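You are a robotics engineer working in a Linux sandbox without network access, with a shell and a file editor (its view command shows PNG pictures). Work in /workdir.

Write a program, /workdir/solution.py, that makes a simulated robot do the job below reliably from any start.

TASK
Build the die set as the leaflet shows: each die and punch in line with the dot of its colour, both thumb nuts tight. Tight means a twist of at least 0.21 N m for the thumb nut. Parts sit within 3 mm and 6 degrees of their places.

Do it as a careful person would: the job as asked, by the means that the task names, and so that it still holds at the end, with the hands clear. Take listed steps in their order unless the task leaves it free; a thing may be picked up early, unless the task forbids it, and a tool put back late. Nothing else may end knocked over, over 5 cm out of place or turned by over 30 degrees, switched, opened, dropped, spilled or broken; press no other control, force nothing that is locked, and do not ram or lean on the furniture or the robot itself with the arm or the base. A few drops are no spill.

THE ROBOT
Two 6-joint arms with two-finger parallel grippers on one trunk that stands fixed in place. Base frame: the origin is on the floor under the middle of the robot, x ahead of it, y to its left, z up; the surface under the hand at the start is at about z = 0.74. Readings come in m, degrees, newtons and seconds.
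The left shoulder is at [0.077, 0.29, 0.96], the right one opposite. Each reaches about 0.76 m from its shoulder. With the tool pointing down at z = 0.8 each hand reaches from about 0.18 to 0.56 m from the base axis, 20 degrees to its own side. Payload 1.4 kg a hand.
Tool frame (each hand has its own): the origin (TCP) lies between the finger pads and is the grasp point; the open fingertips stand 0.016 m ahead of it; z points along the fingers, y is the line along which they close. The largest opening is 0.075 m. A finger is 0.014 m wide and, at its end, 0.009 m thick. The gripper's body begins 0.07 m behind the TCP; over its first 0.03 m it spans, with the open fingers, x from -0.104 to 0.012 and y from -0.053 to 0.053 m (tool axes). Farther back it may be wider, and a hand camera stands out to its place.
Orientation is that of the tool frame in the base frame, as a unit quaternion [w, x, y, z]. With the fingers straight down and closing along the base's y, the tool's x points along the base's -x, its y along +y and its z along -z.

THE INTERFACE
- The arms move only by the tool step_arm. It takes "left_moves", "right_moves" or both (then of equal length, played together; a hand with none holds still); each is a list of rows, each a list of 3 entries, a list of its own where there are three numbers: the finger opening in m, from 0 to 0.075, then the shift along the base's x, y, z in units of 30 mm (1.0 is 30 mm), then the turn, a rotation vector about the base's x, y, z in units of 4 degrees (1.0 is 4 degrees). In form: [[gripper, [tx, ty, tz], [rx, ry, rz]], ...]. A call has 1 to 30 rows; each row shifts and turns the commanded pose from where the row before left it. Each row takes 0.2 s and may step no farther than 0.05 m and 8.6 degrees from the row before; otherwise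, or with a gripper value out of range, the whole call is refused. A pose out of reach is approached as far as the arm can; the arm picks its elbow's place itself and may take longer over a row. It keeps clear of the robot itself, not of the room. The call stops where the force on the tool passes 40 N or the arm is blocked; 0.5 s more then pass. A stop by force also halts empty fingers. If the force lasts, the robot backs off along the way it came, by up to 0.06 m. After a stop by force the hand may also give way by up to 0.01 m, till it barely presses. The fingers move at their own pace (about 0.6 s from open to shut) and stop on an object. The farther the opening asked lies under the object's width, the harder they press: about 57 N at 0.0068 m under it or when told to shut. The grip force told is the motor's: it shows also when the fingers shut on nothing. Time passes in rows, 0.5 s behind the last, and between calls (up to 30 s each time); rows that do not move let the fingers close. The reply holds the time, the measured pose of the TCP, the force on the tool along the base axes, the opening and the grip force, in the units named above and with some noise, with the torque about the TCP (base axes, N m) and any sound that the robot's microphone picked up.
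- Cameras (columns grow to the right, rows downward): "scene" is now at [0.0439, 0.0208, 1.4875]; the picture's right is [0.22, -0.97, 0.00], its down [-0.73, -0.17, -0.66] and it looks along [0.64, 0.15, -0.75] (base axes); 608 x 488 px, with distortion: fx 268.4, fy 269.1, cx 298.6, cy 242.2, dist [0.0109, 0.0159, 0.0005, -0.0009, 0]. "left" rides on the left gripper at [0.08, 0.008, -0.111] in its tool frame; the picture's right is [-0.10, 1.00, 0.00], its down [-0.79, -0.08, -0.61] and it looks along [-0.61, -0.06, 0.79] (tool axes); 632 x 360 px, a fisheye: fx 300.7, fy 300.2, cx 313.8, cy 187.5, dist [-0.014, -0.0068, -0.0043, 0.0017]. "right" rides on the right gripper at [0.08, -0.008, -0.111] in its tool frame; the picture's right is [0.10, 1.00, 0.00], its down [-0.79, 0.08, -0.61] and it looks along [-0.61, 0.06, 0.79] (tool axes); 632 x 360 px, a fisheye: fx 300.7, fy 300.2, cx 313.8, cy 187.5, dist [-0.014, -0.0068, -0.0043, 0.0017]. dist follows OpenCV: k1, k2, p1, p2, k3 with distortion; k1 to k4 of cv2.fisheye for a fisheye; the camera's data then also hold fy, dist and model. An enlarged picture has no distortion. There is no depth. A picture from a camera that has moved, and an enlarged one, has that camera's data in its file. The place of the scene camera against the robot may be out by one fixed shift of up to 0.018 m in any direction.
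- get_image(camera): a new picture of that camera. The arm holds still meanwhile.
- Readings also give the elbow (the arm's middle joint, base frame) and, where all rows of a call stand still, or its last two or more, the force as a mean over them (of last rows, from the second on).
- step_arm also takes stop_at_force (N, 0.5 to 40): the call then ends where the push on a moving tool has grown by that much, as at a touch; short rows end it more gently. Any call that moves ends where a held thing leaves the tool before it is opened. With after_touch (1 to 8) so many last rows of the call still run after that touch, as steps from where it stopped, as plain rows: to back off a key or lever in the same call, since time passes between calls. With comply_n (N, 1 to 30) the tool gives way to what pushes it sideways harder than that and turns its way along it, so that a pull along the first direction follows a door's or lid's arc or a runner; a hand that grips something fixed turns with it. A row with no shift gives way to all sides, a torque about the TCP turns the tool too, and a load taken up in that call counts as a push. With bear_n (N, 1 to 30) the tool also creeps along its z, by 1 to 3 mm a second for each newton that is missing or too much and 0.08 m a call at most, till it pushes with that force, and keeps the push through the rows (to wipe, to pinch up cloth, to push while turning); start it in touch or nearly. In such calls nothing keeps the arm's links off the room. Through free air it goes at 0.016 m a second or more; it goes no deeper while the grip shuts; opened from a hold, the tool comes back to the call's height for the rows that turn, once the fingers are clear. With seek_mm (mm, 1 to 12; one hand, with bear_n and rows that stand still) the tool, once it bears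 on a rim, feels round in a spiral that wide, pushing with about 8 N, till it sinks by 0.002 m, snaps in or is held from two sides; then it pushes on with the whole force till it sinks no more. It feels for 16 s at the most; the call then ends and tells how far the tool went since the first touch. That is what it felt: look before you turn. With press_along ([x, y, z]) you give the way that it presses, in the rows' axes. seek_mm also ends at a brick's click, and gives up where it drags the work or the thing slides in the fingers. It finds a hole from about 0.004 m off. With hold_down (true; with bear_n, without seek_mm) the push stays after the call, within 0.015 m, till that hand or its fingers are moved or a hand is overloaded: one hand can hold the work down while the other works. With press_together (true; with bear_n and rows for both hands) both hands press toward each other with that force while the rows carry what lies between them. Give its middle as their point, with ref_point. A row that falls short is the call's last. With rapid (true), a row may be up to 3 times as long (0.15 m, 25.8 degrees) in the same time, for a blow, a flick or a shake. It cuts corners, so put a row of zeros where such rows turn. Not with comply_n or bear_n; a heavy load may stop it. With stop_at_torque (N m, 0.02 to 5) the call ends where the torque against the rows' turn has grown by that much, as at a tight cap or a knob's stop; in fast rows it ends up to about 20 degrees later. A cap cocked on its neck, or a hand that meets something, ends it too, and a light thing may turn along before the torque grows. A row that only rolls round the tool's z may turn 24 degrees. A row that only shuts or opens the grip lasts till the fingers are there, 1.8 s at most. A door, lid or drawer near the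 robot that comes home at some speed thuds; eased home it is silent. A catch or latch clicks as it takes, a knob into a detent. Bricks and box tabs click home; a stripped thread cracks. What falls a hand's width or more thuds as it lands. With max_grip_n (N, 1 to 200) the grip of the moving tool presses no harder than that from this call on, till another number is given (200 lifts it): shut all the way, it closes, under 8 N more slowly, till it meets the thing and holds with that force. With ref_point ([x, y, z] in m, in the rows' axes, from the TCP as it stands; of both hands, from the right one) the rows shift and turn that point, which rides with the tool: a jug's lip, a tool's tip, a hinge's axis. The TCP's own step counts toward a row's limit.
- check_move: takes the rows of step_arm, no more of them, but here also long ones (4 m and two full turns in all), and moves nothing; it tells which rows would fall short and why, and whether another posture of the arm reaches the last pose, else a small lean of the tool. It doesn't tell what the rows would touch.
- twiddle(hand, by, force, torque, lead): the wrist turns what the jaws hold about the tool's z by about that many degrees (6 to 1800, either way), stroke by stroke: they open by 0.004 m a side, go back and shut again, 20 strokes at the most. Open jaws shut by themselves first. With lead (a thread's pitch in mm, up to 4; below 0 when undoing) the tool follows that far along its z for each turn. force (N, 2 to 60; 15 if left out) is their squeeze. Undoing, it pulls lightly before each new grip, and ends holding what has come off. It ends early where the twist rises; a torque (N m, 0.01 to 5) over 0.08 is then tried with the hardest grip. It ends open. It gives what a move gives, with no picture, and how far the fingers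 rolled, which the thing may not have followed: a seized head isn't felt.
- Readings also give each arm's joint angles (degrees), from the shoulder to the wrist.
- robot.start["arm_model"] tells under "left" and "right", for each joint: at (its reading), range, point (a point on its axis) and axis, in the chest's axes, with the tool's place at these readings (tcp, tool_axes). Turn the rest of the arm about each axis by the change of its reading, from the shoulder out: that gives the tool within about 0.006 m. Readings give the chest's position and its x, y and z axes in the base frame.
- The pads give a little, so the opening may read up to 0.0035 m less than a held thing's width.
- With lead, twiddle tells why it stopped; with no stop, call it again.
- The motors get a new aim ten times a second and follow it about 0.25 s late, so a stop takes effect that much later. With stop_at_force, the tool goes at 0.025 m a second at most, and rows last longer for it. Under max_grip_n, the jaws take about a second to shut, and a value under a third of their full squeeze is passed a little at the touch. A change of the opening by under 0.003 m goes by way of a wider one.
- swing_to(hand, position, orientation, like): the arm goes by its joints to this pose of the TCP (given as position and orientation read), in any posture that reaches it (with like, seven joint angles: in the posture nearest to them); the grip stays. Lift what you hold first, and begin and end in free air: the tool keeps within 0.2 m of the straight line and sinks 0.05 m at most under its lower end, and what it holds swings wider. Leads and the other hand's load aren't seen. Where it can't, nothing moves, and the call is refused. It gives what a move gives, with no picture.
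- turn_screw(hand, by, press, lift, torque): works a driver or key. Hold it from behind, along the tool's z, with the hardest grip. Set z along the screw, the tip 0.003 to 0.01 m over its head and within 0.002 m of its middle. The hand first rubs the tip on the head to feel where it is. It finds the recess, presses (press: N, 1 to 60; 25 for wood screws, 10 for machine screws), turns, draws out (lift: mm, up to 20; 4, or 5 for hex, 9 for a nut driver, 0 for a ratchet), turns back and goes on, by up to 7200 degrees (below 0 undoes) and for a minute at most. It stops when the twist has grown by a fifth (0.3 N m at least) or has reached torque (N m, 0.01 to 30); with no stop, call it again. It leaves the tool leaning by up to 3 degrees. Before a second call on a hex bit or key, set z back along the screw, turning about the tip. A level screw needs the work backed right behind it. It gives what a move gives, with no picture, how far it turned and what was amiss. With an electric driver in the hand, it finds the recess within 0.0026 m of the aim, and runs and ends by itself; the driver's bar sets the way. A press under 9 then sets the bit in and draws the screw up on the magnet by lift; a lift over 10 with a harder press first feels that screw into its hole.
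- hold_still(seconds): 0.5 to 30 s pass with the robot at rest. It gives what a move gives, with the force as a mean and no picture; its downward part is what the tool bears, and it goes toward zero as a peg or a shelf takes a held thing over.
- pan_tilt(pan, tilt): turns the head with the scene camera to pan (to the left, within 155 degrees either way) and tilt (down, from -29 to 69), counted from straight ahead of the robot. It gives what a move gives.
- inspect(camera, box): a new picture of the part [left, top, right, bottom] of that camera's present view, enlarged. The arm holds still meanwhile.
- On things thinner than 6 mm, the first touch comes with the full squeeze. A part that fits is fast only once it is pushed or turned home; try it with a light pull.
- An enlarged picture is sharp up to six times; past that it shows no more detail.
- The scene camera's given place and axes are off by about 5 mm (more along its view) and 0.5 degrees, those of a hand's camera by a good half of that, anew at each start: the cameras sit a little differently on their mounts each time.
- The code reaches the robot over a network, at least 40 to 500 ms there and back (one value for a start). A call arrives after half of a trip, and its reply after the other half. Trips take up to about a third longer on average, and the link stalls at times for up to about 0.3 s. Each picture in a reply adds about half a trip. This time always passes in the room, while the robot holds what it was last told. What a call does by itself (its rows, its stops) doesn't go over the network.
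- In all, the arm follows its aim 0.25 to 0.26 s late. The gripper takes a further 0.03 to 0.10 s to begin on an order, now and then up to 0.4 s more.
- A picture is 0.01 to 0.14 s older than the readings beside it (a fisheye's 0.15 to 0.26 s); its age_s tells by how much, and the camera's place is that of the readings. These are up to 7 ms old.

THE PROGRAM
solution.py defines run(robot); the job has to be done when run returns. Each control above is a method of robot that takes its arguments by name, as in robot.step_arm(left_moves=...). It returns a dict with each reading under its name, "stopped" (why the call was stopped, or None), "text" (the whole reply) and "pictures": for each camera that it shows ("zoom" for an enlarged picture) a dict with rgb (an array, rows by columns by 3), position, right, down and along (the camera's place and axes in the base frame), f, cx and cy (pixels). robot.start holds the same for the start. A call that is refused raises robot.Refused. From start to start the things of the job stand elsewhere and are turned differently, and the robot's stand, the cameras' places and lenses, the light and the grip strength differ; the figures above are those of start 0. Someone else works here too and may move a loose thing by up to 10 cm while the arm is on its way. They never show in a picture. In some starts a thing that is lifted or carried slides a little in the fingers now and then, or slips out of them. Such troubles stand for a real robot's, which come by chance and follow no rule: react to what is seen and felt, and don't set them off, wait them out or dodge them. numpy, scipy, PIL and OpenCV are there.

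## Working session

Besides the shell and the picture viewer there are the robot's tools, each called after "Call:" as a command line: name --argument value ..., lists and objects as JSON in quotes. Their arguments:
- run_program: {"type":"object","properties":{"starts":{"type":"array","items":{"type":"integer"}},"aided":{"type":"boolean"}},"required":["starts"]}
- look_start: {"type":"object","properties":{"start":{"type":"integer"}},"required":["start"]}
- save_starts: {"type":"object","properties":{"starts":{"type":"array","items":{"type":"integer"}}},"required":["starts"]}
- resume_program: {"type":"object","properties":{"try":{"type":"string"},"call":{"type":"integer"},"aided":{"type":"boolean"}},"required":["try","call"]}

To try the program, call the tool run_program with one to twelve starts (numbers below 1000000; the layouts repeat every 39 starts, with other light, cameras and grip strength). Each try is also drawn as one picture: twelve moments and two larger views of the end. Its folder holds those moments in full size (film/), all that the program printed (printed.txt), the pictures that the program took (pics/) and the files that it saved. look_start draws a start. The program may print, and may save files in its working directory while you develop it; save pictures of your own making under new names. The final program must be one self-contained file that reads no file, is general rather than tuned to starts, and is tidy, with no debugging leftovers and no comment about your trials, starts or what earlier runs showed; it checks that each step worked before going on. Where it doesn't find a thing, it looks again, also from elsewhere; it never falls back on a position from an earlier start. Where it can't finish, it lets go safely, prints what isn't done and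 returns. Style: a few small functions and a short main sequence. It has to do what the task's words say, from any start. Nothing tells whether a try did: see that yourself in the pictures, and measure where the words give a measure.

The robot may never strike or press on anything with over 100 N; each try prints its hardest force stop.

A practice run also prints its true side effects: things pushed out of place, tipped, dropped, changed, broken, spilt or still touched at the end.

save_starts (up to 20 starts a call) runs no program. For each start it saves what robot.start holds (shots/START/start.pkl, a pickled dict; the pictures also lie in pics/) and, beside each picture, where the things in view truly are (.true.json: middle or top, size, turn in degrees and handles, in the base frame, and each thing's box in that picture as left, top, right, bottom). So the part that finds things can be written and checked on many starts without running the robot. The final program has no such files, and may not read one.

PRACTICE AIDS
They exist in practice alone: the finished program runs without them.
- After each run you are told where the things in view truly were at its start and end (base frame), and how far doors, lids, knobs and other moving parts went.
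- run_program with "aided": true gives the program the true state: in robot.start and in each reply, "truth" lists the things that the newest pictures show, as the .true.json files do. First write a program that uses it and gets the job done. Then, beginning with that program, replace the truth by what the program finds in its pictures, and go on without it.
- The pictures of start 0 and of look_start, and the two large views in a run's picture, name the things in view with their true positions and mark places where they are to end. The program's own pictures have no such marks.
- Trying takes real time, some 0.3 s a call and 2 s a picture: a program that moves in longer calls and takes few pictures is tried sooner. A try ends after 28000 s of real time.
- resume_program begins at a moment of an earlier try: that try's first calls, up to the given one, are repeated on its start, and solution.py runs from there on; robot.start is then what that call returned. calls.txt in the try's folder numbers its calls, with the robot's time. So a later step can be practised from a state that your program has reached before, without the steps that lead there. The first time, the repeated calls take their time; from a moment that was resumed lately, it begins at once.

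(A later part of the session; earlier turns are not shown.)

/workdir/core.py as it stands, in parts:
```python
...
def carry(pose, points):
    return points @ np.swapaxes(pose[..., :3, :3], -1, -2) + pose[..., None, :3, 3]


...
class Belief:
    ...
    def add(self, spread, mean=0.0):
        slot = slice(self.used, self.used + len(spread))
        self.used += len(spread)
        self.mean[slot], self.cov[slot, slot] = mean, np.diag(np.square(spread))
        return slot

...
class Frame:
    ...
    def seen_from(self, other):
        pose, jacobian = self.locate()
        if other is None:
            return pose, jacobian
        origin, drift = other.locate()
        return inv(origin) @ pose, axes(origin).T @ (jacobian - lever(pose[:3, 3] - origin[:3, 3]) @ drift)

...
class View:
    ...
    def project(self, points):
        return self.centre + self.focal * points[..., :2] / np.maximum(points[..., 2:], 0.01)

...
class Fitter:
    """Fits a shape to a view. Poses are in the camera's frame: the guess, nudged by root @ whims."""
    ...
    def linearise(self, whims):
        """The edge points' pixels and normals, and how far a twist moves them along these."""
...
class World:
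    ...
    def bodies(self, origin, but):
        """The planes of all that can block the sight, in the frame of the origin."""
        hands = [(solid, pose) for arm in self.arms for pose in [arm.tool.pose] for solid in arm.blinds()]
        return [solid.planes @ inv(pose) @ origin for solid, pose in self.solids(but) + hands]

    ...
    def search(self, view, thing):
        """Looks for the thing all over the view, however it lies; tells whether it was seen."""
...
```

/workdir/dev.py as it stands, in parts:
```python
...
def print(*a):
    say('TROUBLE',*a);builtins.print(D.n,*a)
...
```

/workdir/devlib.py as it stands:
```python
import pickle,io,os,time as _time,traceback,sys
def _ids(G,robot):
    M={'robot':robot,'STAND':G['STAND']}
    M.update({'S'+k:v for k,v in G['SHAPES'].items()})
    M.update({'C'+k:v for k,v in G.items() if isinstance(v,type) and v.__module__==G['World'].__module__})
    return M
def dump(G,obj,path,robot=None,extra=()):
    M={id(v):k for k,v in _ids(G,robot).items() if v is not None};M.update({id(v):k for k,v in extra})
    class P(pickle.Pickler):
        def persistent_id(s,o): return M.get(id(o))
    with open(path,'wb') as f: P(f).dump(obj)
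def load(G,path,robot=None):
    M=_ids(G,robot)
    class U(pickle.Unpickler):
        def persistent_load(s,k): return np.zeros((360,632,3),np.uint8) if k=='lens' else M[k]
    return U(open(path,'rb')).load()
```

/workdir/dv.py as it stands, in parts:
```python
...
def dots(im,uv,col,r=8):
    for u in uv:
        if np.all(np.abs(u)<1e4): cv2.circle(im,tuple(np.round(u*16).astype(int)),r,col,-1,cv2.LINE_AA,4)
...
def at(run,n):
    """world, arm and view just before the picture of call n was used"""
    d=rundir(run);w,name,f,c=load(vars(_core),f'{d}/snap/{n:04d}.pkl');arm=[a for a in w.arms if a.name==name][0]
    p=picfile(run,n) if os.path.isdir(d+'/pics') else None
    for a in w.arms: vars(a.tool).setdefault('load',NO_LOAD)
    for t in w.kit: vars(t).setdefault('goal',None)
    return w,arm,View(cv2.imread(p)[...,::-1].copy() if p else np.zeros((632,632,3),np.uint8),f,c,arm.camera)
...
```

```bash
cd /workdir; cat src/40_vision.py | sed -n 95,251p; sed -n 1,94p src/30_belief.py
```

```text
        pixels = np.clip(self.project(points).round().astype(int), 0, self.size - 1)
        return self.mask(paint)[pixels[..., 1], pixels[..., 0]].mean(-1)

    @cached_property
    def ridges(self):
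        """At half size and for eight directions, how near each pixel is to an edge across it."""
        small = cv2.resize(self.image, None, fx=0.5, fy=0.5, interpolation=cv2.INTER_AREA)
        dx, dy = (cv2.Sobel(small, cv2.CV_32F, *order) / 8 for order in ((1, 0), (0, 1)))
        across = [norm(dx * float(np.cos(a)) + dy * float(np.sin(a)), axis=2) for a in np.arange(8) * np.pi / 8]
        maps = []
        for k in range(8):
            strength = np.maximum(across[k] - across[k - 4], 0)
            near = cv2.GaussianBlur(cv2.dilate(strength / (strength + 6), np.ones((3, 3))), (0, 0), 1)
            maps.append(near - 0.7 * cv2.blur(near, (21, 21)))
        return maps

    def edges_near(self, pixels, normals, reach):
        """For each pixel, the place and strength of the likeliest edge along its normal."""
        steps = np.arange(-reach - 1, reach + 1.1, 0.5)
        probes = pixels[:, None] + steps[:, None] * normals[:, None]
        tangents = normals[:, None, ::-1] * [1, -1]
        profile = sum(cv2.remap(self.image, (probes + aside * tangents).astype(np.float32), None, cv2.INTER_LINEAR,
                                borderMode=cv2.BORDER_REPLICATE) for aside in (-1, 0, 1)) / 3
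        slope, steps = norm(profile[:, 2:] - profile[:, :-2], axis=2), steps[2:-2]
        before, here, after = slope[:, :-2], slope[:, 1:-1], slope[:, 2:]
        worth = np.sqrt(here) * (here >= before) * (here >= after) * np.exp(-0.7 * (steps / reach) ** 2)
        best = np.arange(len(pixels)), worth.argmax(1)
        bend = np.minimum(before[best] - 2 * here[best] + after[best], -1e-6)
        offsets = steps[best[1]] + np.clip(0.25 * (before[best] - after[best]) / bend, -0.5, 0.5)
        return pixels + offsets[:, None] * normals, here[best] * (worth[best] > 0)


def as_view(picture, camera):
    return View(picture["rgb"], picture["f"], (picture["cx"], picture["cy"]), camera)


class Fitter:
    """Fits a shape to a view. Poses are in the camera's frame: the guess, nudged by root @ whims."""
    EDGE_SLACK, SHARP = 0.15 * MM, 3.0

    def __init__(self, view, shape, paint, guess, doubt, bodies):
        self.view, self.shape, self.paint, self.guess, self.bodies = view, shape, paint, guess, bodies
        spreads, ways = np.linalg.eigh(doubt)
        self.root = ways * np.sqrt(np.maximum(spreads, 0))
        self.choose_edges(np.zeros(6))

    def pose(self, whims):
        return nudge(self.guess, self.root @ whims)

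    def visible(self, pose, points):
        own = [solid.planes @ inv(pose) + [0, 0, 0, self.shape.bevel] for solid in self.shape.solids]
        return self.view.shows(carry(pose, points), self.bodies + own)

    def choose_edges(self, whims):
        pose = self.pose(whims)
        points, tangents, numbers = self.shape.outline(inv(pose)[:3, 3])
        shown = self.visible(pose, points)
        self.points, self.tangents = points[shown], tangents[shown]
        self.members = numbers[shown, None] == np.unique(numbers[shown])
        return len(self.points) >= 12

    def linearise(self, whims):
        """The edge points' pixels and normals, and how far a twist moves them along these."""
        pose = self.pose(whims)
        points = carry(pose, self.points)
        pixels = self.view.project(points)
        along = self.view.project(points + 0.1 * MM * self.tangents @ pose[:3, :3].T) - pixels
        normals = along[:, ::-1] * [1, -1] / (norm(along, axis=1, keepdims=True) + 1e-12)
        depth = points[:, 2:]
        push = self.view.focal / depth * np.c_[normals, -(normals * points[:, :2]).sum(1, keepdims=True) / depth]
        return pixels, normals, np.c_[push, np.cross(points - pose[:3, 3], push)]

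    def solve(self, whims, targets, trust, scale):
        """Robust steps that draw the edge points to their targets; each edge may be a little off as a whole."""
        slack = 0.15 + self.EDGE_SLACK * self.view.focal / self.guess[Z, 3]
        share = self.members @ np.minimum(1, 10 / self.members.sum(0))
        unknowns = np.r_[whims, np.zeros(self.members.shape[1])]
        for step in range(4):
            pixels, normals, jacobian = self.linearise(unknowns[:6])
            design = np.c_[jacobian @ self.root, slack * self.members]
            misses = ((targets - pixels) * normals).sum(1) - design[:, 6:] @ unknowns[6:]
            weights = trust * share / (1 + (misses / (scale * (2 if step == 0 else 1))) ** 2) / scale ** 2
            normal = design.T @ (design * weights[:, None]) + np.eye(len(unknowns))
            change = np.linalg.solve(normal, design.T @ (weights * misses) - unknowns)
            unknowns, misses = unknowns + change, misses - design @ change
        full = np.c_[jacobian, design[:, 6:]]
        inner = full.T @ (full * weights[:, None])
        information = inner[:6, :6] - inner[:6, 6:] @ np.linalg.solve(normal[6:, 6:], inner[6:, :6])
        seen = np.c_[jacobian, design[:, 6:]].T @ (weights * (misses + design @ unknowns))
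        pull = seen[:6] - inner[:6, 6:] @ np.linalg.solve(normal[6:, 6:], seen[6:])
        return unknowns, misses, information, pull

    def refine(self, whims, reach, paint_wanted):
        noise = 0.3 + 0.04 * MM * self.view.focal / self.guess[Z, 3]
        for step, span in enumerate(np.geomspace(reach, 2 + 2 * noise, 5)):
            if step in (0, 3) and not self.choose_edges(whims):
                return NO_FIT
            targets, strengths = self.view.edges_near(*self.linearise(whims)[:2], span)
            trust = strengths ** 2 / (strengths ** 2 + (1.5 * self.SHARP) ** 2)
            scale = noise if step == 4 else max(noise, span / 4)
            unknowns, misses, information, pull = self.solve(whims, targets, trust, scale)
            whims = unknowns[:6]
        held, pose = (strengths > self.SHARP) & (np.abs(misses) < 1.6 * noise), self.pose(whims)
        _, cells, crowds = np.unique((targets / 3).astype(int) @ [1, 10000], return_inverse=True, return_counts=True)
        score = np.average(held, weights=1 / crowds[cells]) - 0.004 * whims @ whims - 0.02 * np.mean(unknowns[6:] ** 2)
        return Fit(score * min(1.0, self.paint_share(pose) / paint_wanted), whims, pose, information, pull)

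    def painted(self, pose):
        return self.shape.painted[self.visible(pose, self.shape.painted) & bool(self.paint)]

    def paint_share(self, pose):
        points = self.painted(pose)
        return self.view.share(self.paint, carry(pose, points)) if len(points) else 1.0

    def votes(self, whims, reach, painted):
        """How well the outline matches for each shift of it, in steps of two pixels."""
        pixels, normals, _ = self.linearise(whims)
        ways = np.round(np.arctan2(normals[:, 1], normals[:, 0]) * 8 / np.pi).astype(int) % 8
        votes = window_mean(self.view.ridges, ways, pixels, reach)
        if len(painted):
            spots = self.view.project(carry(self.pose(whims), painted))
            votes += 0.4 * window_mean([self.view.mask(self.paint)[::2, ::2]], [0] * len(spots), spots, reach)
        return pixels, votes

    def starts(self, slides, count):
        """The likeliest poses when the guess may be far off; slides maps whims to the shift in the picture."""
        reach = int(min(1.7 * norm(slides, 2), 90)) + 2
        steps = np.moveaxis(np.mgrid[-reach:reach + 1, -reach:reach + 1][::-1], 0, -1) * 2.0
        penalty = 0.006 * (steps @ inv(slides @ slides.T + 4 * np.eye(2)) * steps).sum(2)
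        unslide = np.eye(6) - np.linalg.pinv(slides) @ slides
        found, painted = [], self.painted(self.guess)
        for whims in np.r_[np.zeros((1, 6)), np.random.default_rng(0).normal(size=(count, 6)) * 1.2] @ unslide:
            pixels, votes = self.votes(whims, reach, painted)
            votes = votes - penalty - 0.003 * whims @ whims
            best = np.unravel_index(votes.argmax(), votes.shape)
            found.append((votes[best], whims + np.linalg.pinv(slides) @ steps[best], pixels + steps[best]))
        found.sort(key=lambda entry: -entry[0])
        return [self.solve(whims, targets, 1.0, 3.0)[0][:6] for _, whims, targets in found[:1 + min(count // 8, 2)]]

    def run(self, paint_wanted=0.5):
        """The best fit; it scores less where a smaller share than is wanted shows the paint."""
        if len(self.points) < 12:
            return NO_FIT
        _, normals, jacobian = self.linearise(np.zeros(6))
        moves = jacobian @ self.root
        spread = np.sqrt((moves ** 2).sum(1).mean())
        starts = [np.zeros(6)]
        if spread > 2:
            slides = np.linalg.solve(normals.T @ normals + 0.1 * np.eye(2), normals.T @ moves)
            warp = np.sqrt(((moves - normals @ slides) ** 2).sum(1).mean())
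            starts = self.starts(slides, int(min(warp ** 2, 50)))
        best = best_fit(self.refine(whims, np.clip(3 + 2 * spread, 4, 7), paint_wanted) for whims in starts)
        for reach in (24, 16, 10):
            if 0.3 < best.score < 0.7 and spread > reach / 2:
                best = best_fit([best, self.refine(best.whims, reach, paint_wanted)])
        return best


# ---------------------------------------------------------------- what is believed, and how surely

class Belief:
    """A Kalman filter over the errors of all frames."""
    SIZE = 220

    def __init__(self):
        self.mean, self.cov, self.used = np.zeros(self.SIZE), np.zeros((self.SIZE, self.SIZE)), 0

    def add(self, spread, mean=0.0):
        slot = slice(self.used, self.used + len(spread))
        self.used += len(spread)
        self.mean[slot], self.cov[slot, slot] = mean, np.diag(np.square(spread))
        return slot

    def fade(self, slot, keep, spread):
        """Keeps a share of some errors, and adds new doubt to them."""
        self.mean[slot] *= keep
        self.cov[slot] *= np.reshape(keep, (-1, 1))
        self.cov[:, slot] *= keep
        self.cov[slot, slot] += np.diag(np.square(spread))

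    def learn(self, jacobian, information, pull):
        """Takes in a measurement of jacobian @ error, given in information form."""
        cross = self.cov @ jacobian.T
        gain = cross @ inv(np.eye(len(pull)) + information @ jacobian @ cross)
        self.mean += gain @ pull
        self.cov -= gain @ information @ cross.T
        self.cov = (self.cov + self.cov.T) / 2


class Frame:
    """An uncertain pose that rides on another one, or stands in the robot's base frame."""

    def __init__(self, belief, parent=None, local=np.eye(4), spread=np.zeros(6)):
        self.belief, self.parent, self.local, self.slot = belief, parent, local, belief.add(spread)

    def locate(self):
        """The pose in the base frame, and how it depends on the errors."""
        above, jacobian = self.parent.locate() if self.parent else (np.eye(4), np.zeros((6, Belief.SIZE)))
        pose = above @ nudge(self.local, self.belief.mean[self.slot])
        jacobian = lever(pose[:3, 3] - above[:3, 3]) @ jacobian
        jacobian[:, self.slot] += axes(above)
        return pose, jacobian

    @property
    def pose(self):
        return self.locate()[0]

    def seen_from(self, other):
        pose, jacobian = self.locate()
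        if other is None:
            return pose, jacobian
        origin, drift = other.locate()
        return inv(origin) @ pose, axes(origin).T @ (jacobian - lever(pose[:3, 3] - origin[:3, 3]) @ drift)

    def doubt(self, other):
        """The covariance of the pose as seen from the other frame."""
        jacobian = self.seen_from(other)[1]
        return jacobian @ self.belief.cov @ jacobian.T

    def put(self, parent, local, spread):
        """Forgets what was known and starts from this pose."""
        self.parent, self.local = parent, local
        self.belief.fade(self.slot, np.zeros(6), spread)

    def slack(self, spread, pivot=np.zeros(3)):
        """Twists, as columns, by which the frame may have moved about a point in its parent's frame."""
        return lever(self.seen_from(self.parent)[0][:3, 3] - pivot) * spread

    def loosen(self, slack):
        self.belief.cov[self.slot, self.slot] += slack @ slack.T

    def hand_to(self, parent):
        """Lets the frame ride on another parent from now on, keeping what is known."""
        self.local, jacobian = self.seen_from(parent)
        self.parent, change = parent, np.eye(Belief.SIZE)
        change[self.slot] = jacobian
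        self.belief.mean[self.slot] = 0
        self.belief.cov = change @ self.belief.cov @ change.T

    def pin(self, other, points, axis, value, spread):
        """Takes in that these points of the frame have that coordinate in the other frame."""
        pose, jacobian = self.seen_from(other)
        places = carry(pose, np.array(points, float))
        rows = np.array([lever(place - pose[:3, 3])[axis] for place in places]) @ jacobian
        self.belief.learn(rows, np.eye(len(rows)) / spread ** 2, (value - places[:, axis]) / spread ** 2)


class Thing(Frame):
    def __init__(self, belief, kind, paint=None):
        super().__init__(belief)
        self.kind, self.paint, self.shape = kind, paint, SHAPES[kind]
```

View /workdir/tmp/a.png

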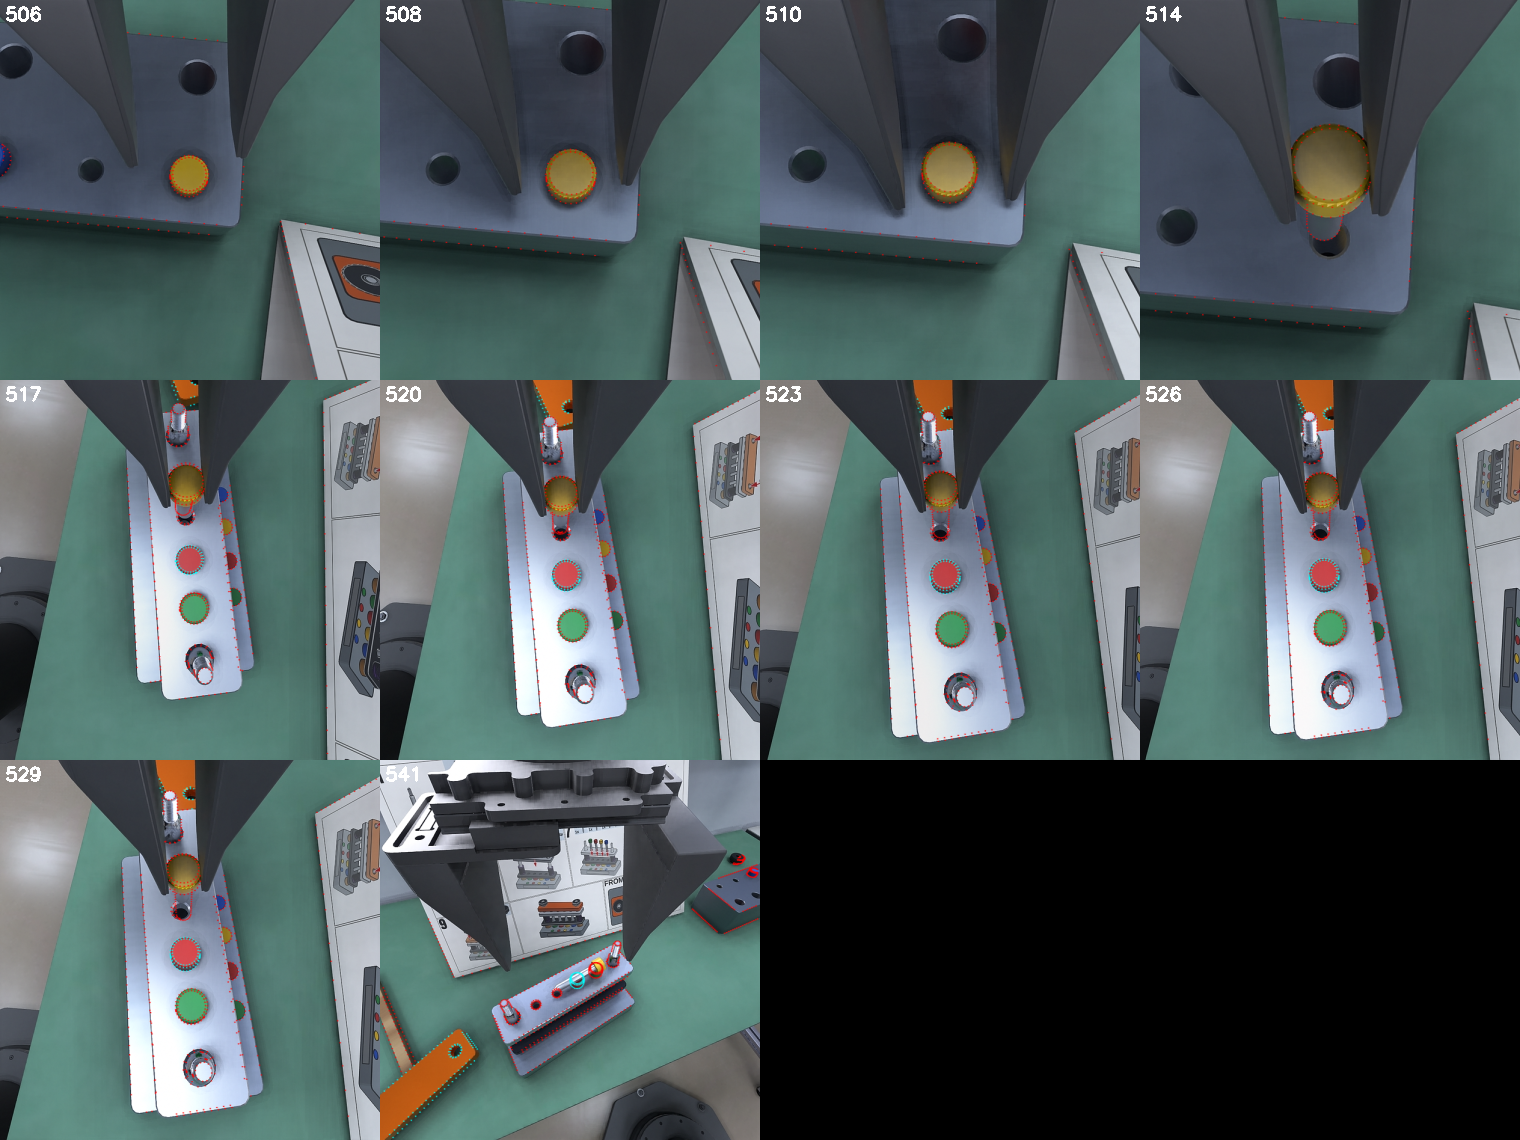

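```bash
cd /workdir; sed -n 1,111p src/20_shapes.py | sed -n 30,165p; grep -n "punch" src/20_shapes.py; cat > t1.py <<'E'
from dv import *
w0,a0,v0=at('040_start33',517)
hold0=a0.held.seen_from(a0.camera)[0]
ims=[]
for n in (514,517,520,523,526,529):
    w,arm,v=at('040_start33',n)
    t=arm.held
    c=v.project(carry(hold0,np.array([[0,0,.04]])))[0];h=v.focal*.16
    M=np.array([[250/h,0,250-c[0]*250/h],[0,250/h,250-c[1]*250/h]])
    im=cv2.warpAffine(v.rgb[...,::-1],M,(500,500),flags=cv2.INTER_CUBIC)
    raw=im.copy()
    F=Fitter(v,t.shape,None,hold0,np.zeros((6,6)),w.bodies(v.camera.pose,t));dots(im,F.linearise(np.zeros(6))[0]@M[:,:2].T+M[:,2],(0,0,255),16)
    ims.append(np.vstack([raw[::-1,::-1][:,120:380],im[::-1,::-1][:,120:380]]))
cv2.imwrite('tmp/a.png',np.hstack(ims))
E
timeout 100 python t1.py
```

```text
    cos, sin = np.cos(angles), np.sin(angles)
    return np.c_[x + radius * cos, y + radius * sin, z + 0 * cos] * MM, np.c_[-sin, cos, 0 * cos]


def line(start, end):
    """Points along a straight edge and their tangents."""
    start, end = np.array(start, float), np.array(end, float)
    count = int(np.clip(norm(end - start) / 3, 6, 30))
    along = (np.arange(count)[:, None] + 0.5) / count
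    return (start + along * (end - start)) * MM, np.tile((end - start) / norm(end - start), (count, 1))


def rim(half_x, half_y, z, corner=7):
    """The four sides of a level rectangle with rounded corners."""
    x, y = half_x - corner, half_y - corner
    return ([line((-x, s * half_y, z), (x, s * half_y, z)) for s in (-1, 1)]
            + [line((s * half_x, -y, z), (s * half_x, y, z)) for s in (-1, 1)])


Drum = namedtuple("Drum", "radius foot top x", defaults=[0])
Bore = namedtuple("Bore", "radius x")


class Shape:
    """The solids and edges of a thing, about the middle of its foot. The first solid bears its paint.

    A profile lists (radius, z) of a turned part, from the top outward and down; its inner corners are edges.
    """

    def __init__(self, solids=(), drums=(), edges=(), painted=None, profiles=(), bores=()):
        self.drums, self.edges = drums, list(edges)
        self.profiles = [(np.array(profile, float), 0) for profile in profiles]
        self.solids = list(solids) + [
            Solid(np.vstack([ring(d.radius, z, d.x, count=12)[0] for z in (d.foot, d.top)]) / MM) for d in drums]
        self.corners = np.vstack([solid.corners for solid in self.solids])
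        self.height, self.bevel = self.corners[:, Z].max(), (1.0 if bores else 0.5 if profiles else 0) * MM
        top = self.height / MM
        self.profiles += [(np.array([(r, 0), (r, top - 1), (r + 1, top), (r + 2, top)]), x) for r, x in bores]
        if painted is None:
            size = np.ptp(self.solids[0].corners, axis=0)
            painted = self.solids[0].skin(size.min() / 4)
            painted = painted[painted[:, Z] > size[Z] - MM] if size[Y] > 50 * MM else painted
        self.painted = np.random.default_rng(0).permutation(painted)[:120]

    @cached_property
    def skin(self):
        return np.vstack([solid.skin(5 * MM) for solid in self.solids])

    def outline(self, eye):
        """Points, tangents and edge numbers of the edges, with the drums' flanks as seen from the eye."""
        edges = list(self.edges)
        for profile, x in self.profiles:
            for before, corner, after in zip(profile, profile[1:], profile[2:]):
                points, tangents = ring(*corner, x, count=14 if x else 28)
                sight = np.c_[(np.cross(tangents, [0, 0, 1]) * (eye - points)).sum(1), eye[Z] - points[:, Z]]
                shown = np.any([sight @ [-dz, dr] > 0 for dr, dz in (corner - before, after - corner)], axis=0)
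                edges.append((points[shown], tangents[shown]))
        for d in self.drums:
            x, y = eye[X] / MM - d.x, eye[Y] / MM
            for side in (-1, 1) if np.hypot(x, y) > 1.5 * d.radius else ():
                angle = np.arctan2(y, x) + side * np.arccos(d.radius / np.hypot(x, y))
                flank = d.x + d.radius * np.cos(angle), d.radius * np.sin(angle)
                edges.append(line((*flank, d.foot + 0.7), (*flank, d.top - 0.7)))
        numbers = np.concatenate([np.full(len(points), i) for i, (points, _) in enumerate(edges)])
        return np.vstack([e[0] for e in edges]), np.vstack([e[1] for e in edges]), numbers


STATIONS, PILLARS, DOT_ROW = (-37.5, -12.5, 12.5, 37.5), (-63, 63), -31
HOLDER_SEATS = list(product((-60, -20, 20, 60), (-22, 22)))
BASE_TOP, STUD_TOP, HOLDER_TOP, RAIL_TOP = 24, 128, 58, 12


def plate(thickness, stations=()):
    return Shape([box((-80, 80), (-21, 21), (0, thickness))], edges=rim(79.6, 20.6, thickness) + rim(80, 21, 0.3),
                 bores=[Bore(6.4, x) for x in PILLARS] + [Bore(4.3, x) for x in stations])


def sleeve(height, radius):
    return Shape(drums=[Drum(radius, 0, height)], edges=[ring(7, height), ring(7, 0)],
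                 profiles=[[(0, height), (10.6, height), (11, height - 0.4), (11, 0.3), (10.7, 0)]])


133:    "punch": Shape(drums=[Drum(7.5, 51, 61), Drum(4, 6, 51), Drum(1.7, 0, 3.5)],
141:    "punch plate": plate(10, STATIONS),
```

View /workdir/tmp/a.png

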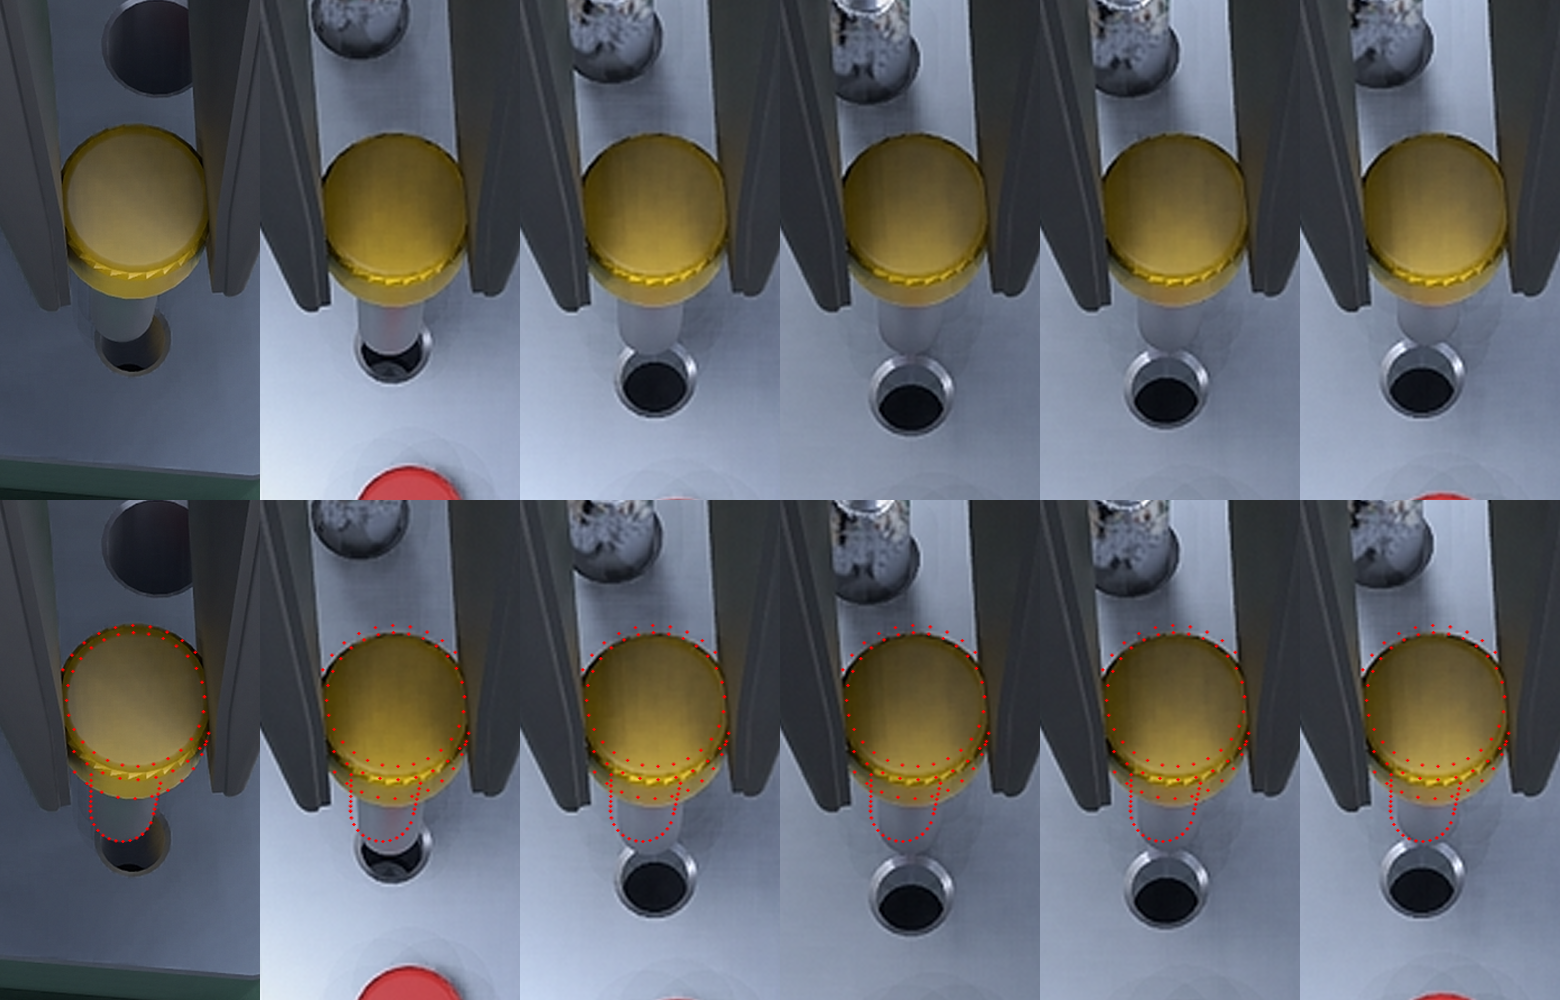

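```bash
cd /workdir; ls -d runs/03[2-8]*/pics runs/040*/pics | wc -l; cat dev.py | head -120; cat > t_hold.py <<'E'
from dv import *
import re,os
cases=[]
for d in sorted(glob.glob('runs/03[2-8]_*')+glob.glob('runs/040_*')):
    if not os.path.isdir(d+'/pics') or not os.path.exists(d+'/dev.log'): continue
    held=None;seen=set()
    for l in open(d+'/dev.log'):
        m=re.match(r'\s*(\d+) \S+ (.*)',l)
        if not m: continue
        n,t=int(m[1]),m[2]
        if t.startswith('PICK'): name=' '.join(t.split()[1:3]);held=None
        if t.startswith('grip 0.0'): held=name if 'name' in dir() else None
        elif t.startswith('grip'): held=None
        if held and re.match(r'(see|MISS) '+held+r' \S+/',t) and n not in seen and os.path.exists(d+f'/snap/{n:04d}.pkl'):
            seen.add(n);cases.append((d[5:],n,held,t))
pickle.dump(cases,open('tmp/hold_cases.pkl','wb'))
from collections import Counter
print(len(cases),Counter(c[2].split()[1] for c in cases))
for c in cases:
    if 'punch' in c[2]:
        v=[float(x) for x in re.search(r'\[(.*?)\]',c[3])[1].split()]
        if 'MISS' in c[3] or norm(v[3:])>2.5: print(c[0],c[1],c[3][:75])
E
timeout 100 python t_hold.py
```

```text
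56
exec(open('/workdir/devlib.py').read())
np.set_printoptions(precision=1,suppress=True,linewidth=220)
G=globals();D=type('D',(),dict(n=0,t=0,world=None,log=open('dev.log','w',buffering=1),depth=0,rob=None,last=None,truth={},cpu=0))
os.makedirs('snap',exist_ok=True)
import builtins
def say(*a): builtins.print(f'{D.n:4d} {D.t:6.1f}'+' '*D.depth,*a,file=D.log)
class Rec:
    def __init__(s,robot): s.robot=robot;s.start=robot.start;s.Refused=robot.Refused
    def __getattr__(s,n):
        def f(**k):
            r=getattr(s.robot,n)(**k);D.n+=1;D.t=r.get('t',D.t)
            for a in r.get('truth',()): D.truth.setdefault(a['name'],{})[D.n]=D.truth.get(a['name'],{}).get(D.n,[])+[a]
            if 'left_position' in r: D.last=r
            if r.get('stopped') or 'sound' in r['text'].lower() or 'heard' in r['text'].lower(): say('!!',n,r['stopped'],[l for l in r['text'].split('\n') if not l.startswith(('left','right','chest','head','t:'))])
            with open('calls.pkl','ab') as fh: pickle.dump((D.n,n,k,{a:b for a,b in r.items() if a!='pictures'}),fh)
            return r
        return f
def snap(name,obj): dump(G,obj,f'snap/{name}.pkl',D.rob,[('lens',a.lens['rgb']) for a in D.world.arms])
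def wrap(owner,name,before=None,after=None):
    f=G[name] if owner is None else getattr(owner,name)
    def g(*a,**k):
        c=before(*a,**k) if before else None;D.depth+=1
        try: r=f(*a,**k)
        finally: D.depth-=1
        if after: after(c,r,*a,**k)
        return r
    G.__setitem__(name,g) if owner is None else setattr(owner,name,g)
def tw(t): return np.r_[t[:3]/MM,t[3:]/DEG]
def _view(c,v,arm,*a,**k): snap(f'{D.n:04d}',(D.world,arm.name,v.focal,v.centre))
wrap(Arm,'view',after=_view)
def _fit(c,f,w,view,thing,bodies=None,**k):
    if bodies is None and (f.pose is not None): D.fits.append(f'{f.score:.2f}')
D.fits=[]
wrap(World,'fit',after=_fit)
def _ob0(w,view,thing,*a,**k): D.fits=[];return thing.seen_from(view.camera.parent)[0]
def _ob(c,r,w,view,thing,*a,**k):
    if not D.fits: return
    p=thing.seen_from(view.camera.parent)[0];s=''
    if view.camera.parent: s=f'sd{np.sqrt(np.diag(thing.doubt(view.camera.parent)))[:3]/MM}'
    say('see' if r else 'MISS',thing,'/'.join(D.fits),'d',tw(gap(p,c)),s,f'f{view.focal:.0f}')
wrap(World,'observe',_ob0,_ob)
wrap(World,'search',after=lambda c,r,w,v,t:say('search',t,r,t.pose[:3,3]/MM,f'L{lean(t.pose)/DEG:.0f}',t.parent))
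def _sl(c,r,arm,pose,*a,**k): say('slide',f'{norm(c)/MM:.1f}','miss',tw(gap(pose,arm.tool.pose)),'F',D.last[arm.name+'_force'])
wrap(Arm,'slide',lambda arm,pose,*a,**k:gap(pose,arm.tool.pose)[:3],_sl)
wrap(Arm,'travel',after=lambda c,r,arm,q:say('travel',arm.name,q/DEG,'miss',(q-arm.tool.q)/DEG))
wrap(Arm,'grip',after=lambda c,r,arm,o:say('grip',f'{o/MM:.1f} -> {arm.width/MM:.1f}',D.last[arm.name+'_gripper_force']))
wrap(Arm,'see_fingers',after=lambda c,r,arm:say('fingers',r,tw(arm.world.belief.mean[arm.camera.slot])))
def _pk(arm,t,g,o): say('PICK',t,arm.name,f'tilt {np.degrees(np.arcsin(-g[2,0])):.0f} roll {np.degrees(np.arcsin(g[2,1])):.0f}',g[:3,3]/MM,'SCANT'*(o==SCANT))
wrap(None,'pick',_pk,lambda c,r,arm,t,g,o:say('hold',tw(gap(t.seen_from(arm.tool)[0],inv(g)))))
wrap(None,'put',lambda arm,g:(say('PUT',arm.held,g.frame,g.pose[:3,3]/MM),arm.held)[1],lambda t,r,arm,g:say('result',t,(inv(placed(g))@t.pose)[:3,3]/MM,f'L{lean(inv(placed(g))@t.pose)/DEG:.1f}'))
wrap(None,'next_move',lambda *a,**k:_time.process_time(),lambda c,r,*a,**k:say(f'plan cost {r.cost:.1f} {_time.process_time()-c:.1f}s'))
wrap(None,'plan_release',after=lambda c,r,arm,g:say(f'release {r[1]/MM:.1f}'))
wrap(None,'look_at_work',after=lambda c,r,arm,g:say('over',(inv(placed(g)@turn(Z,heading(inv(placed(g))@arm.held.pose)*0))@arm.held.pose)[:3,3]/MM,f'entry {g.entry/MM:.0f} L{lean(inv(placed(g))@arm.held.pose)/DEG:.1f}'))
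def begin(robot):
    """a fresh world, or the one saved at the moment named in /workdir/resume.txt"""
    rob=D.rob=Rec(robot)
    if robot.start.get('t',0)>0:
        run,n=[l.split() for l in open('/workdir/resume.txt') if l.split()[0].split('start')[1]==os.getcwd().split('start')[-1]][0];D.n=int(n)
        D.world,state=load(G,f'/workdir/runs/{run}/snap/cp{int(n):04d}.pkl',rob)
        for a in D.world.arms: vars(a.tool).setdefault('load',NO_LOAD)
        rob.start=dict(robot.start,pictures={'scene':dict(rgb=np.zeros((488,608,3),np.uint8),**state.pop('scene'))},)
        return rob,D.world,state
    D.world=World();D.world.arms=[Arm(rob,D.world,h) for h in SIDES]
    return rob,D.world,None
def checkpoint(**state):
    p=D.rob.start['pictures']['scene'];say('CHECKPOINT',D.n)
    snap(f'cp{D.n:04d}',(D.world,dict(state,scene={k:p[k] for k in('f','cx','cy')})))
def guarded(f):
    def run(robot):
        try: f(robot)
        except Exception as e:
            say(traceback.format_exc());builtins.print('EXC',D.n,repr(e)[:200])
        builtins.print('cpu',round(_time.process_time()))
    return run
def print(*a):
    say('TROUBLE',*a);builtins.print(D.n,*a)
def job(robot,upto=99):
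    rob,w,st=begin(robot)
    if st is None:
        dots=survey(rob,w);say(dots)
        for arm in w.arms[::-1]: get_bearings(arm)
        st=dict(dots=dots)
    D.dots=st['dots']
    for t in w.kit: vars(t).setdefault('tight',False);vars(t).setdefault('goal',None)
    try: assemble(rob,w,D.dots)
    except Trouble as e: print('STOP',e)
    checkpoint(dots=D.dots);stand_clear(w)
    builtins.print('undone',[str(t) for t in w.kit[2:] if not t.fitted],[t.tight for t in w.parts('nut')])
    return rob,w
_install,_tighten=install,tighten
def install(robot,w,t,g,**k):
    t.goal=g
    if not t.fitted or k:
        if hasattr(D,'dots') and not k: checkpoint(dots=D.dots)
        _install(robot,w,t,g,**k)
def tighten(robot,w,t,to_the_end=True):
    if not t.tight and (to_the_end or over_seat(t)>2*MM):
        if hasattr(D,'dots'): checkpoint(dots=D.dots)
        _tighten(robot,w,t,to_the_end)
def _sw(c,r,arm,poses,stride,free=True,**k):
    if k: say('sweep',len(poses),k,r,'J6',D.last[arm.name+'_joint angles'][-1],'F',D.last[arm.name+'_force'],'T',D.last[arm.name+'_wrist_torque'],D.last[arm.name+'_gripper_force'])
wrap(Arm,'sweep',after=_sw)
wrap(None,'turn_nut',after=lambda c,r,arm,nut,h,p,*a:say('NUT',arm.name,len(h)*5,f'gap {over_seat(nut)/MM:.1f}',r))
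def _ez(c,r,arm,p,s):
    if c[1:-1].min(initial=1)<5*MM and c.min()<min(c[0],c[-1])-.5*MM or r[0] is not p: say(f'leeway {c.min()/MM:.1f} room {r[1].min()/MM:.1f} ends {c[0]/MM:.1f} {c[-1]/MM:.1f} bent',np.abs(r[0]-p).max(0)/DEG)
wrap(Arm,'eased',lambda arm,p,s:arm.room(p,s),_ez)
0 Counter()
```

```bash
cd /workdir; sed -i "s|m=re.match(r'\\\\s\*(\\\\d+) \\\\S+ (.\*)',l)|m=re.match(r'\\\\s*(\\\\d+) +\\\\S+ +(.*)',l)|" t_hold.py; grep -n "m=re" t_hold.py; timeout 100 python t_hold.py
```

```text
8:        m=re.match(r'\s*(\d+) +\S+ +(.*)',l)
1183 Counter({'punch': 517, 'spring': 320, 'nut': 245, 'spacer': 52, 'die': 49})
032_start15 462 see blue punch 0.56/0.69 d [-4.5 -0.6  1.5  0.1 -4.2 -0.8] sd[0.3 0.1 0.7] 
032_start15 471 see blue punch 0.41/0.77 d [ 5.1  0.4 -2.  -0.8  4.9 -2.4] sd[0.4 0.2 0.7] 
032_start2 548 see blue punch 0.64/0.87 d [ 2.2  0.1 -2.6  0.2  3.2  0.4] sd[1.1 0.3 1.2] 
032_start6 481 see yellow punch 0.62/0.74 d [ 2.9  0.3 -0.3 -0.3  2.6  0.1] sd[1.1 0.2 1. 
033_start0 488 see red punch 0.67/0.87 d [ 2.7 -0.2 -1.5  0.5  3.1  0.5] sd[0.9 0.2 0.9] f
033_start1 362 see red punch 0.54/0.69 d [-3.3 -0.1  1.9  1.1 -3.4  1.7] sd[0.3 0.1 0.7] f
033_start1 372 see red punch 0.57/0.74 d [ 4.3  0.5 -1.9 -0.3  4.6  0.5] sd[0.3 0.1 0.6] f
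033_start14 517 see blue punch 0.65/0.78 d [ 3.2  0.1 -2.2  0.   3.8  0.2] sd[0.8 0.2 0.9] 
033_start19 421 see red punch 0.26/0.56 d [ 2.1  0.7  1.8 -1.3  2.5  1.8] sd[0.5 0.1 1.1] f
033_start19 449 see yellow punch 0.61/0.65 d [-3.4 -0.   0.8 -0.1 -3.6 -0.2] sd[0.3 0.1 0.6
033_start4 534 see yellow punch 0.63/0.64 d [-2.7 -0.1  0.1  0.1 -3.   0.2] sd[0.3 0.1 0.5
034_start11 527 see yellow punch 0.59/0.77 d [-3.2  0.3  2.7 -0.7 -3.1 -0.5] sd[0.3 0.1 0.6
034_start12 432 see green punch 0.59/0.73 d [ 5.6  0.3 -2.8 -0.   5.7  0.7] sd[0.2 0.1 0.5]
034_start12 458 see red punch 0.46/0.65 d [-2.7 -0.2  3.9  0.9 -3.7  0.6] sd[0.3 0.1 0.5] f
034_start12 509 see blue punch 0.47/0.72 d [-2.4 -0.4  3.  -0.1 -3.2 -0.8] sd[0.3 0.1 0.6] 
034_start12 513 see blue punch 0.58/0.73 d [ 6.8  0.3 -4.1 -0.2  7.5  0. ] sd[0.2 0.1 0.5] 
034_start18 472 see blue punch 0.65/0.78 d [ 5.4  0.5 -4.2 -0.1  5.5  0.8] sd[0.2 0.1 0.4] 
034_start8 399 see green punch 0.53/0.66 d [ 2.7  0.  -1.1 -0.1  3.1 -0.2] sd[0.3 0.2 0.6]
034_start8 511 see blue punch 0.51/0.71 d [ 1.7 -0.6 -1.4  2.4  2.4  2.4] sd[0.3 0.1 0.5] 
036_start20 402 see green punch 0.59/0.64 d [-0.3  4.  -0.6 -4.5  0.5  0.3] sd[0.3 0.2 0.4]
036_start20 516 MISS yellow punch 0.38/0.52 d [0. 0. 0. 0. 0. 0.] sd[8.4 0.6 5.4] f637
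036_start20 519 see yellow punch 0.30/0.68 d [ -6.8  -1.4 -13.2   1.7 -14.3   1. ] sd[0.9 0
036_start20 521 MISS yellow punch 0.39/0.46 d [0. 0. 0. 0. 0. 0.] sd[0.9 0.1 1. ] f642
036_start20 593 see yellow punch 0.57/0.69 d [ 3.1  0.   0.2  0.3  2.6 -0.3] sd[1.2 0.5 1.1
038_start41 501 see red punch 0.58/0.79 d [ 2.4 -0.   1.6  0.1  2.8 -0.2] sd[0.4 0.1 0.7] f
038_start41 635 see yellow punch 0.63/0.76 d [-2.3 -0.1 -0.2  0.1 -2.6  0.7] sd[1.2 0.3 0.8
038_start41 652 see blue punch 0.49/0.75 d [ 3.8 -0.2  2.5  0.4  4.4 -0.4] sd[0.4 0.1 0.7] 
038_start59 385 see green punch 0.46/0.63 d [-5.6 -0.3 -1.4  0.2 -5.3 -0.3] sd[0.5 0.2 0.7]
038_start59 388 MISS green punch 0.45/0.56 d [0. 0. 0. 0. 0. 0.] sd[0.5 0.2 0.7] f905
038_start59 410 MISS green punch 0.41/0.43 d [0. 0. 0. 0. 0. 0.] sd[2.1 0.3 1.3] f1387
038_start59 438 see green punch 0.45/0.61 d [ 3.4  0.   0.4  0.2  3.  -0.3] sd[2.1 0.6 1.5]
040_start28 388 see green punch 0.60/0.72 d [ 3.9  0.3 -2.9 -0.4  4.1 -0.2] sd[0.2 0.1 0.5]
040_start28 396 see green punch 0.60/0.78 d [-3.1 -0.1  2.7  0.8 -3.2  0.5] sd[0.3 0.1 0.5]
040_start28 424 see red punch 0.30/0.68 d [ 2.1 -0.4  1.   0.7  3.3 -0.8] sd[0.5 0.1 0.8] f
040_start28 431 see red punch 0.49/0.71 d [ 7.3  0.2  2.1  0.1  8.1 -0.6] sd[1.8 0.5 1. ] f
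040_start29 554 see red punch 0.65/0.84 d [ 5.4 -0.1  1.3  0.3  5.1 -0.2] sd[2.8 0.6 1.8] f
040_start29 635 see yellow punch 0.57/0.75 d [-1.   0.1  0.1 -0.7 -1.3 -2.8] sd[0.8 0.4 0.8
040_start29 650 see blue punch 0.58/0.56 d [-0.4  2.3 -0.2 -2.5 -0.9 -0.4] sd[0.4 0.2 0.6] 
040_start29 679 see blue punch 0.65/0.81 d [ 5.6 -0.1  1.1  0.2  5.1 -0.2] sd[2.8 0.6 1.8] 
040_start30 464 MISS red punch 0.29/0.33 d [0. 0. 0. 0. 0. 0.] sd[1.9 0.3 1.2] f1386
040_start31 448 see red punch 0.43/0.65 d [ 1.9  0.1 -0.5 -3.3  1.4  4.1] sd[1.  0.5 1. ] f
040_start33 468 MISS red punch -0.00/0.03 d [0. 0. 0. 0. 0. 0.] sd[1.8 0.3 1.3] f1387
040_start33 517 see yellow punch 0.35/0.59 d [ 5.5 -0.8  3.3  1.2  6.1 -1.2] sd[0.6 0.1 1.2
040_start33 520 MISS yellow punch 0.44/0.57 d [0. 0. 0. 0. 0. 0.] sd[8.2 0.6 3.7] f594
040_start33 529 MISS yellow punch 0.43/0.52 d [0. 0. 0. 0. 0. 0.] sd[0.4 0.1 0.8] f602
040_start63 579 MISS yellow punch 0.38/0.50 d [0. 0. 0. 0. 0. 0.] sd[0.3 0.1 0.6] f640
040_start63 582 MISS yellow punch 0.44/0.54 d [0. 0. 0. 0. 0. 0.] sd[0.3 0.1 0.6] f611
040_start63 585 MISS yellow punch 0.39/0.47 d [0. 0. 0. 0. 0. 0.] sd[0.3 0.1 0.6] f610
040_start63 605 MISS yellow punch 0.34/0.48 d [0. 0. 0. 0. 0. 0.] sd[0.3 0.1 0.6] f640
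040_start63 714 see blue punch 0.32/0.54 d [ 2.2 -0.3  0.3 -0.4  2.1  2. ] sd[0.5 0.1 1. ] 
```

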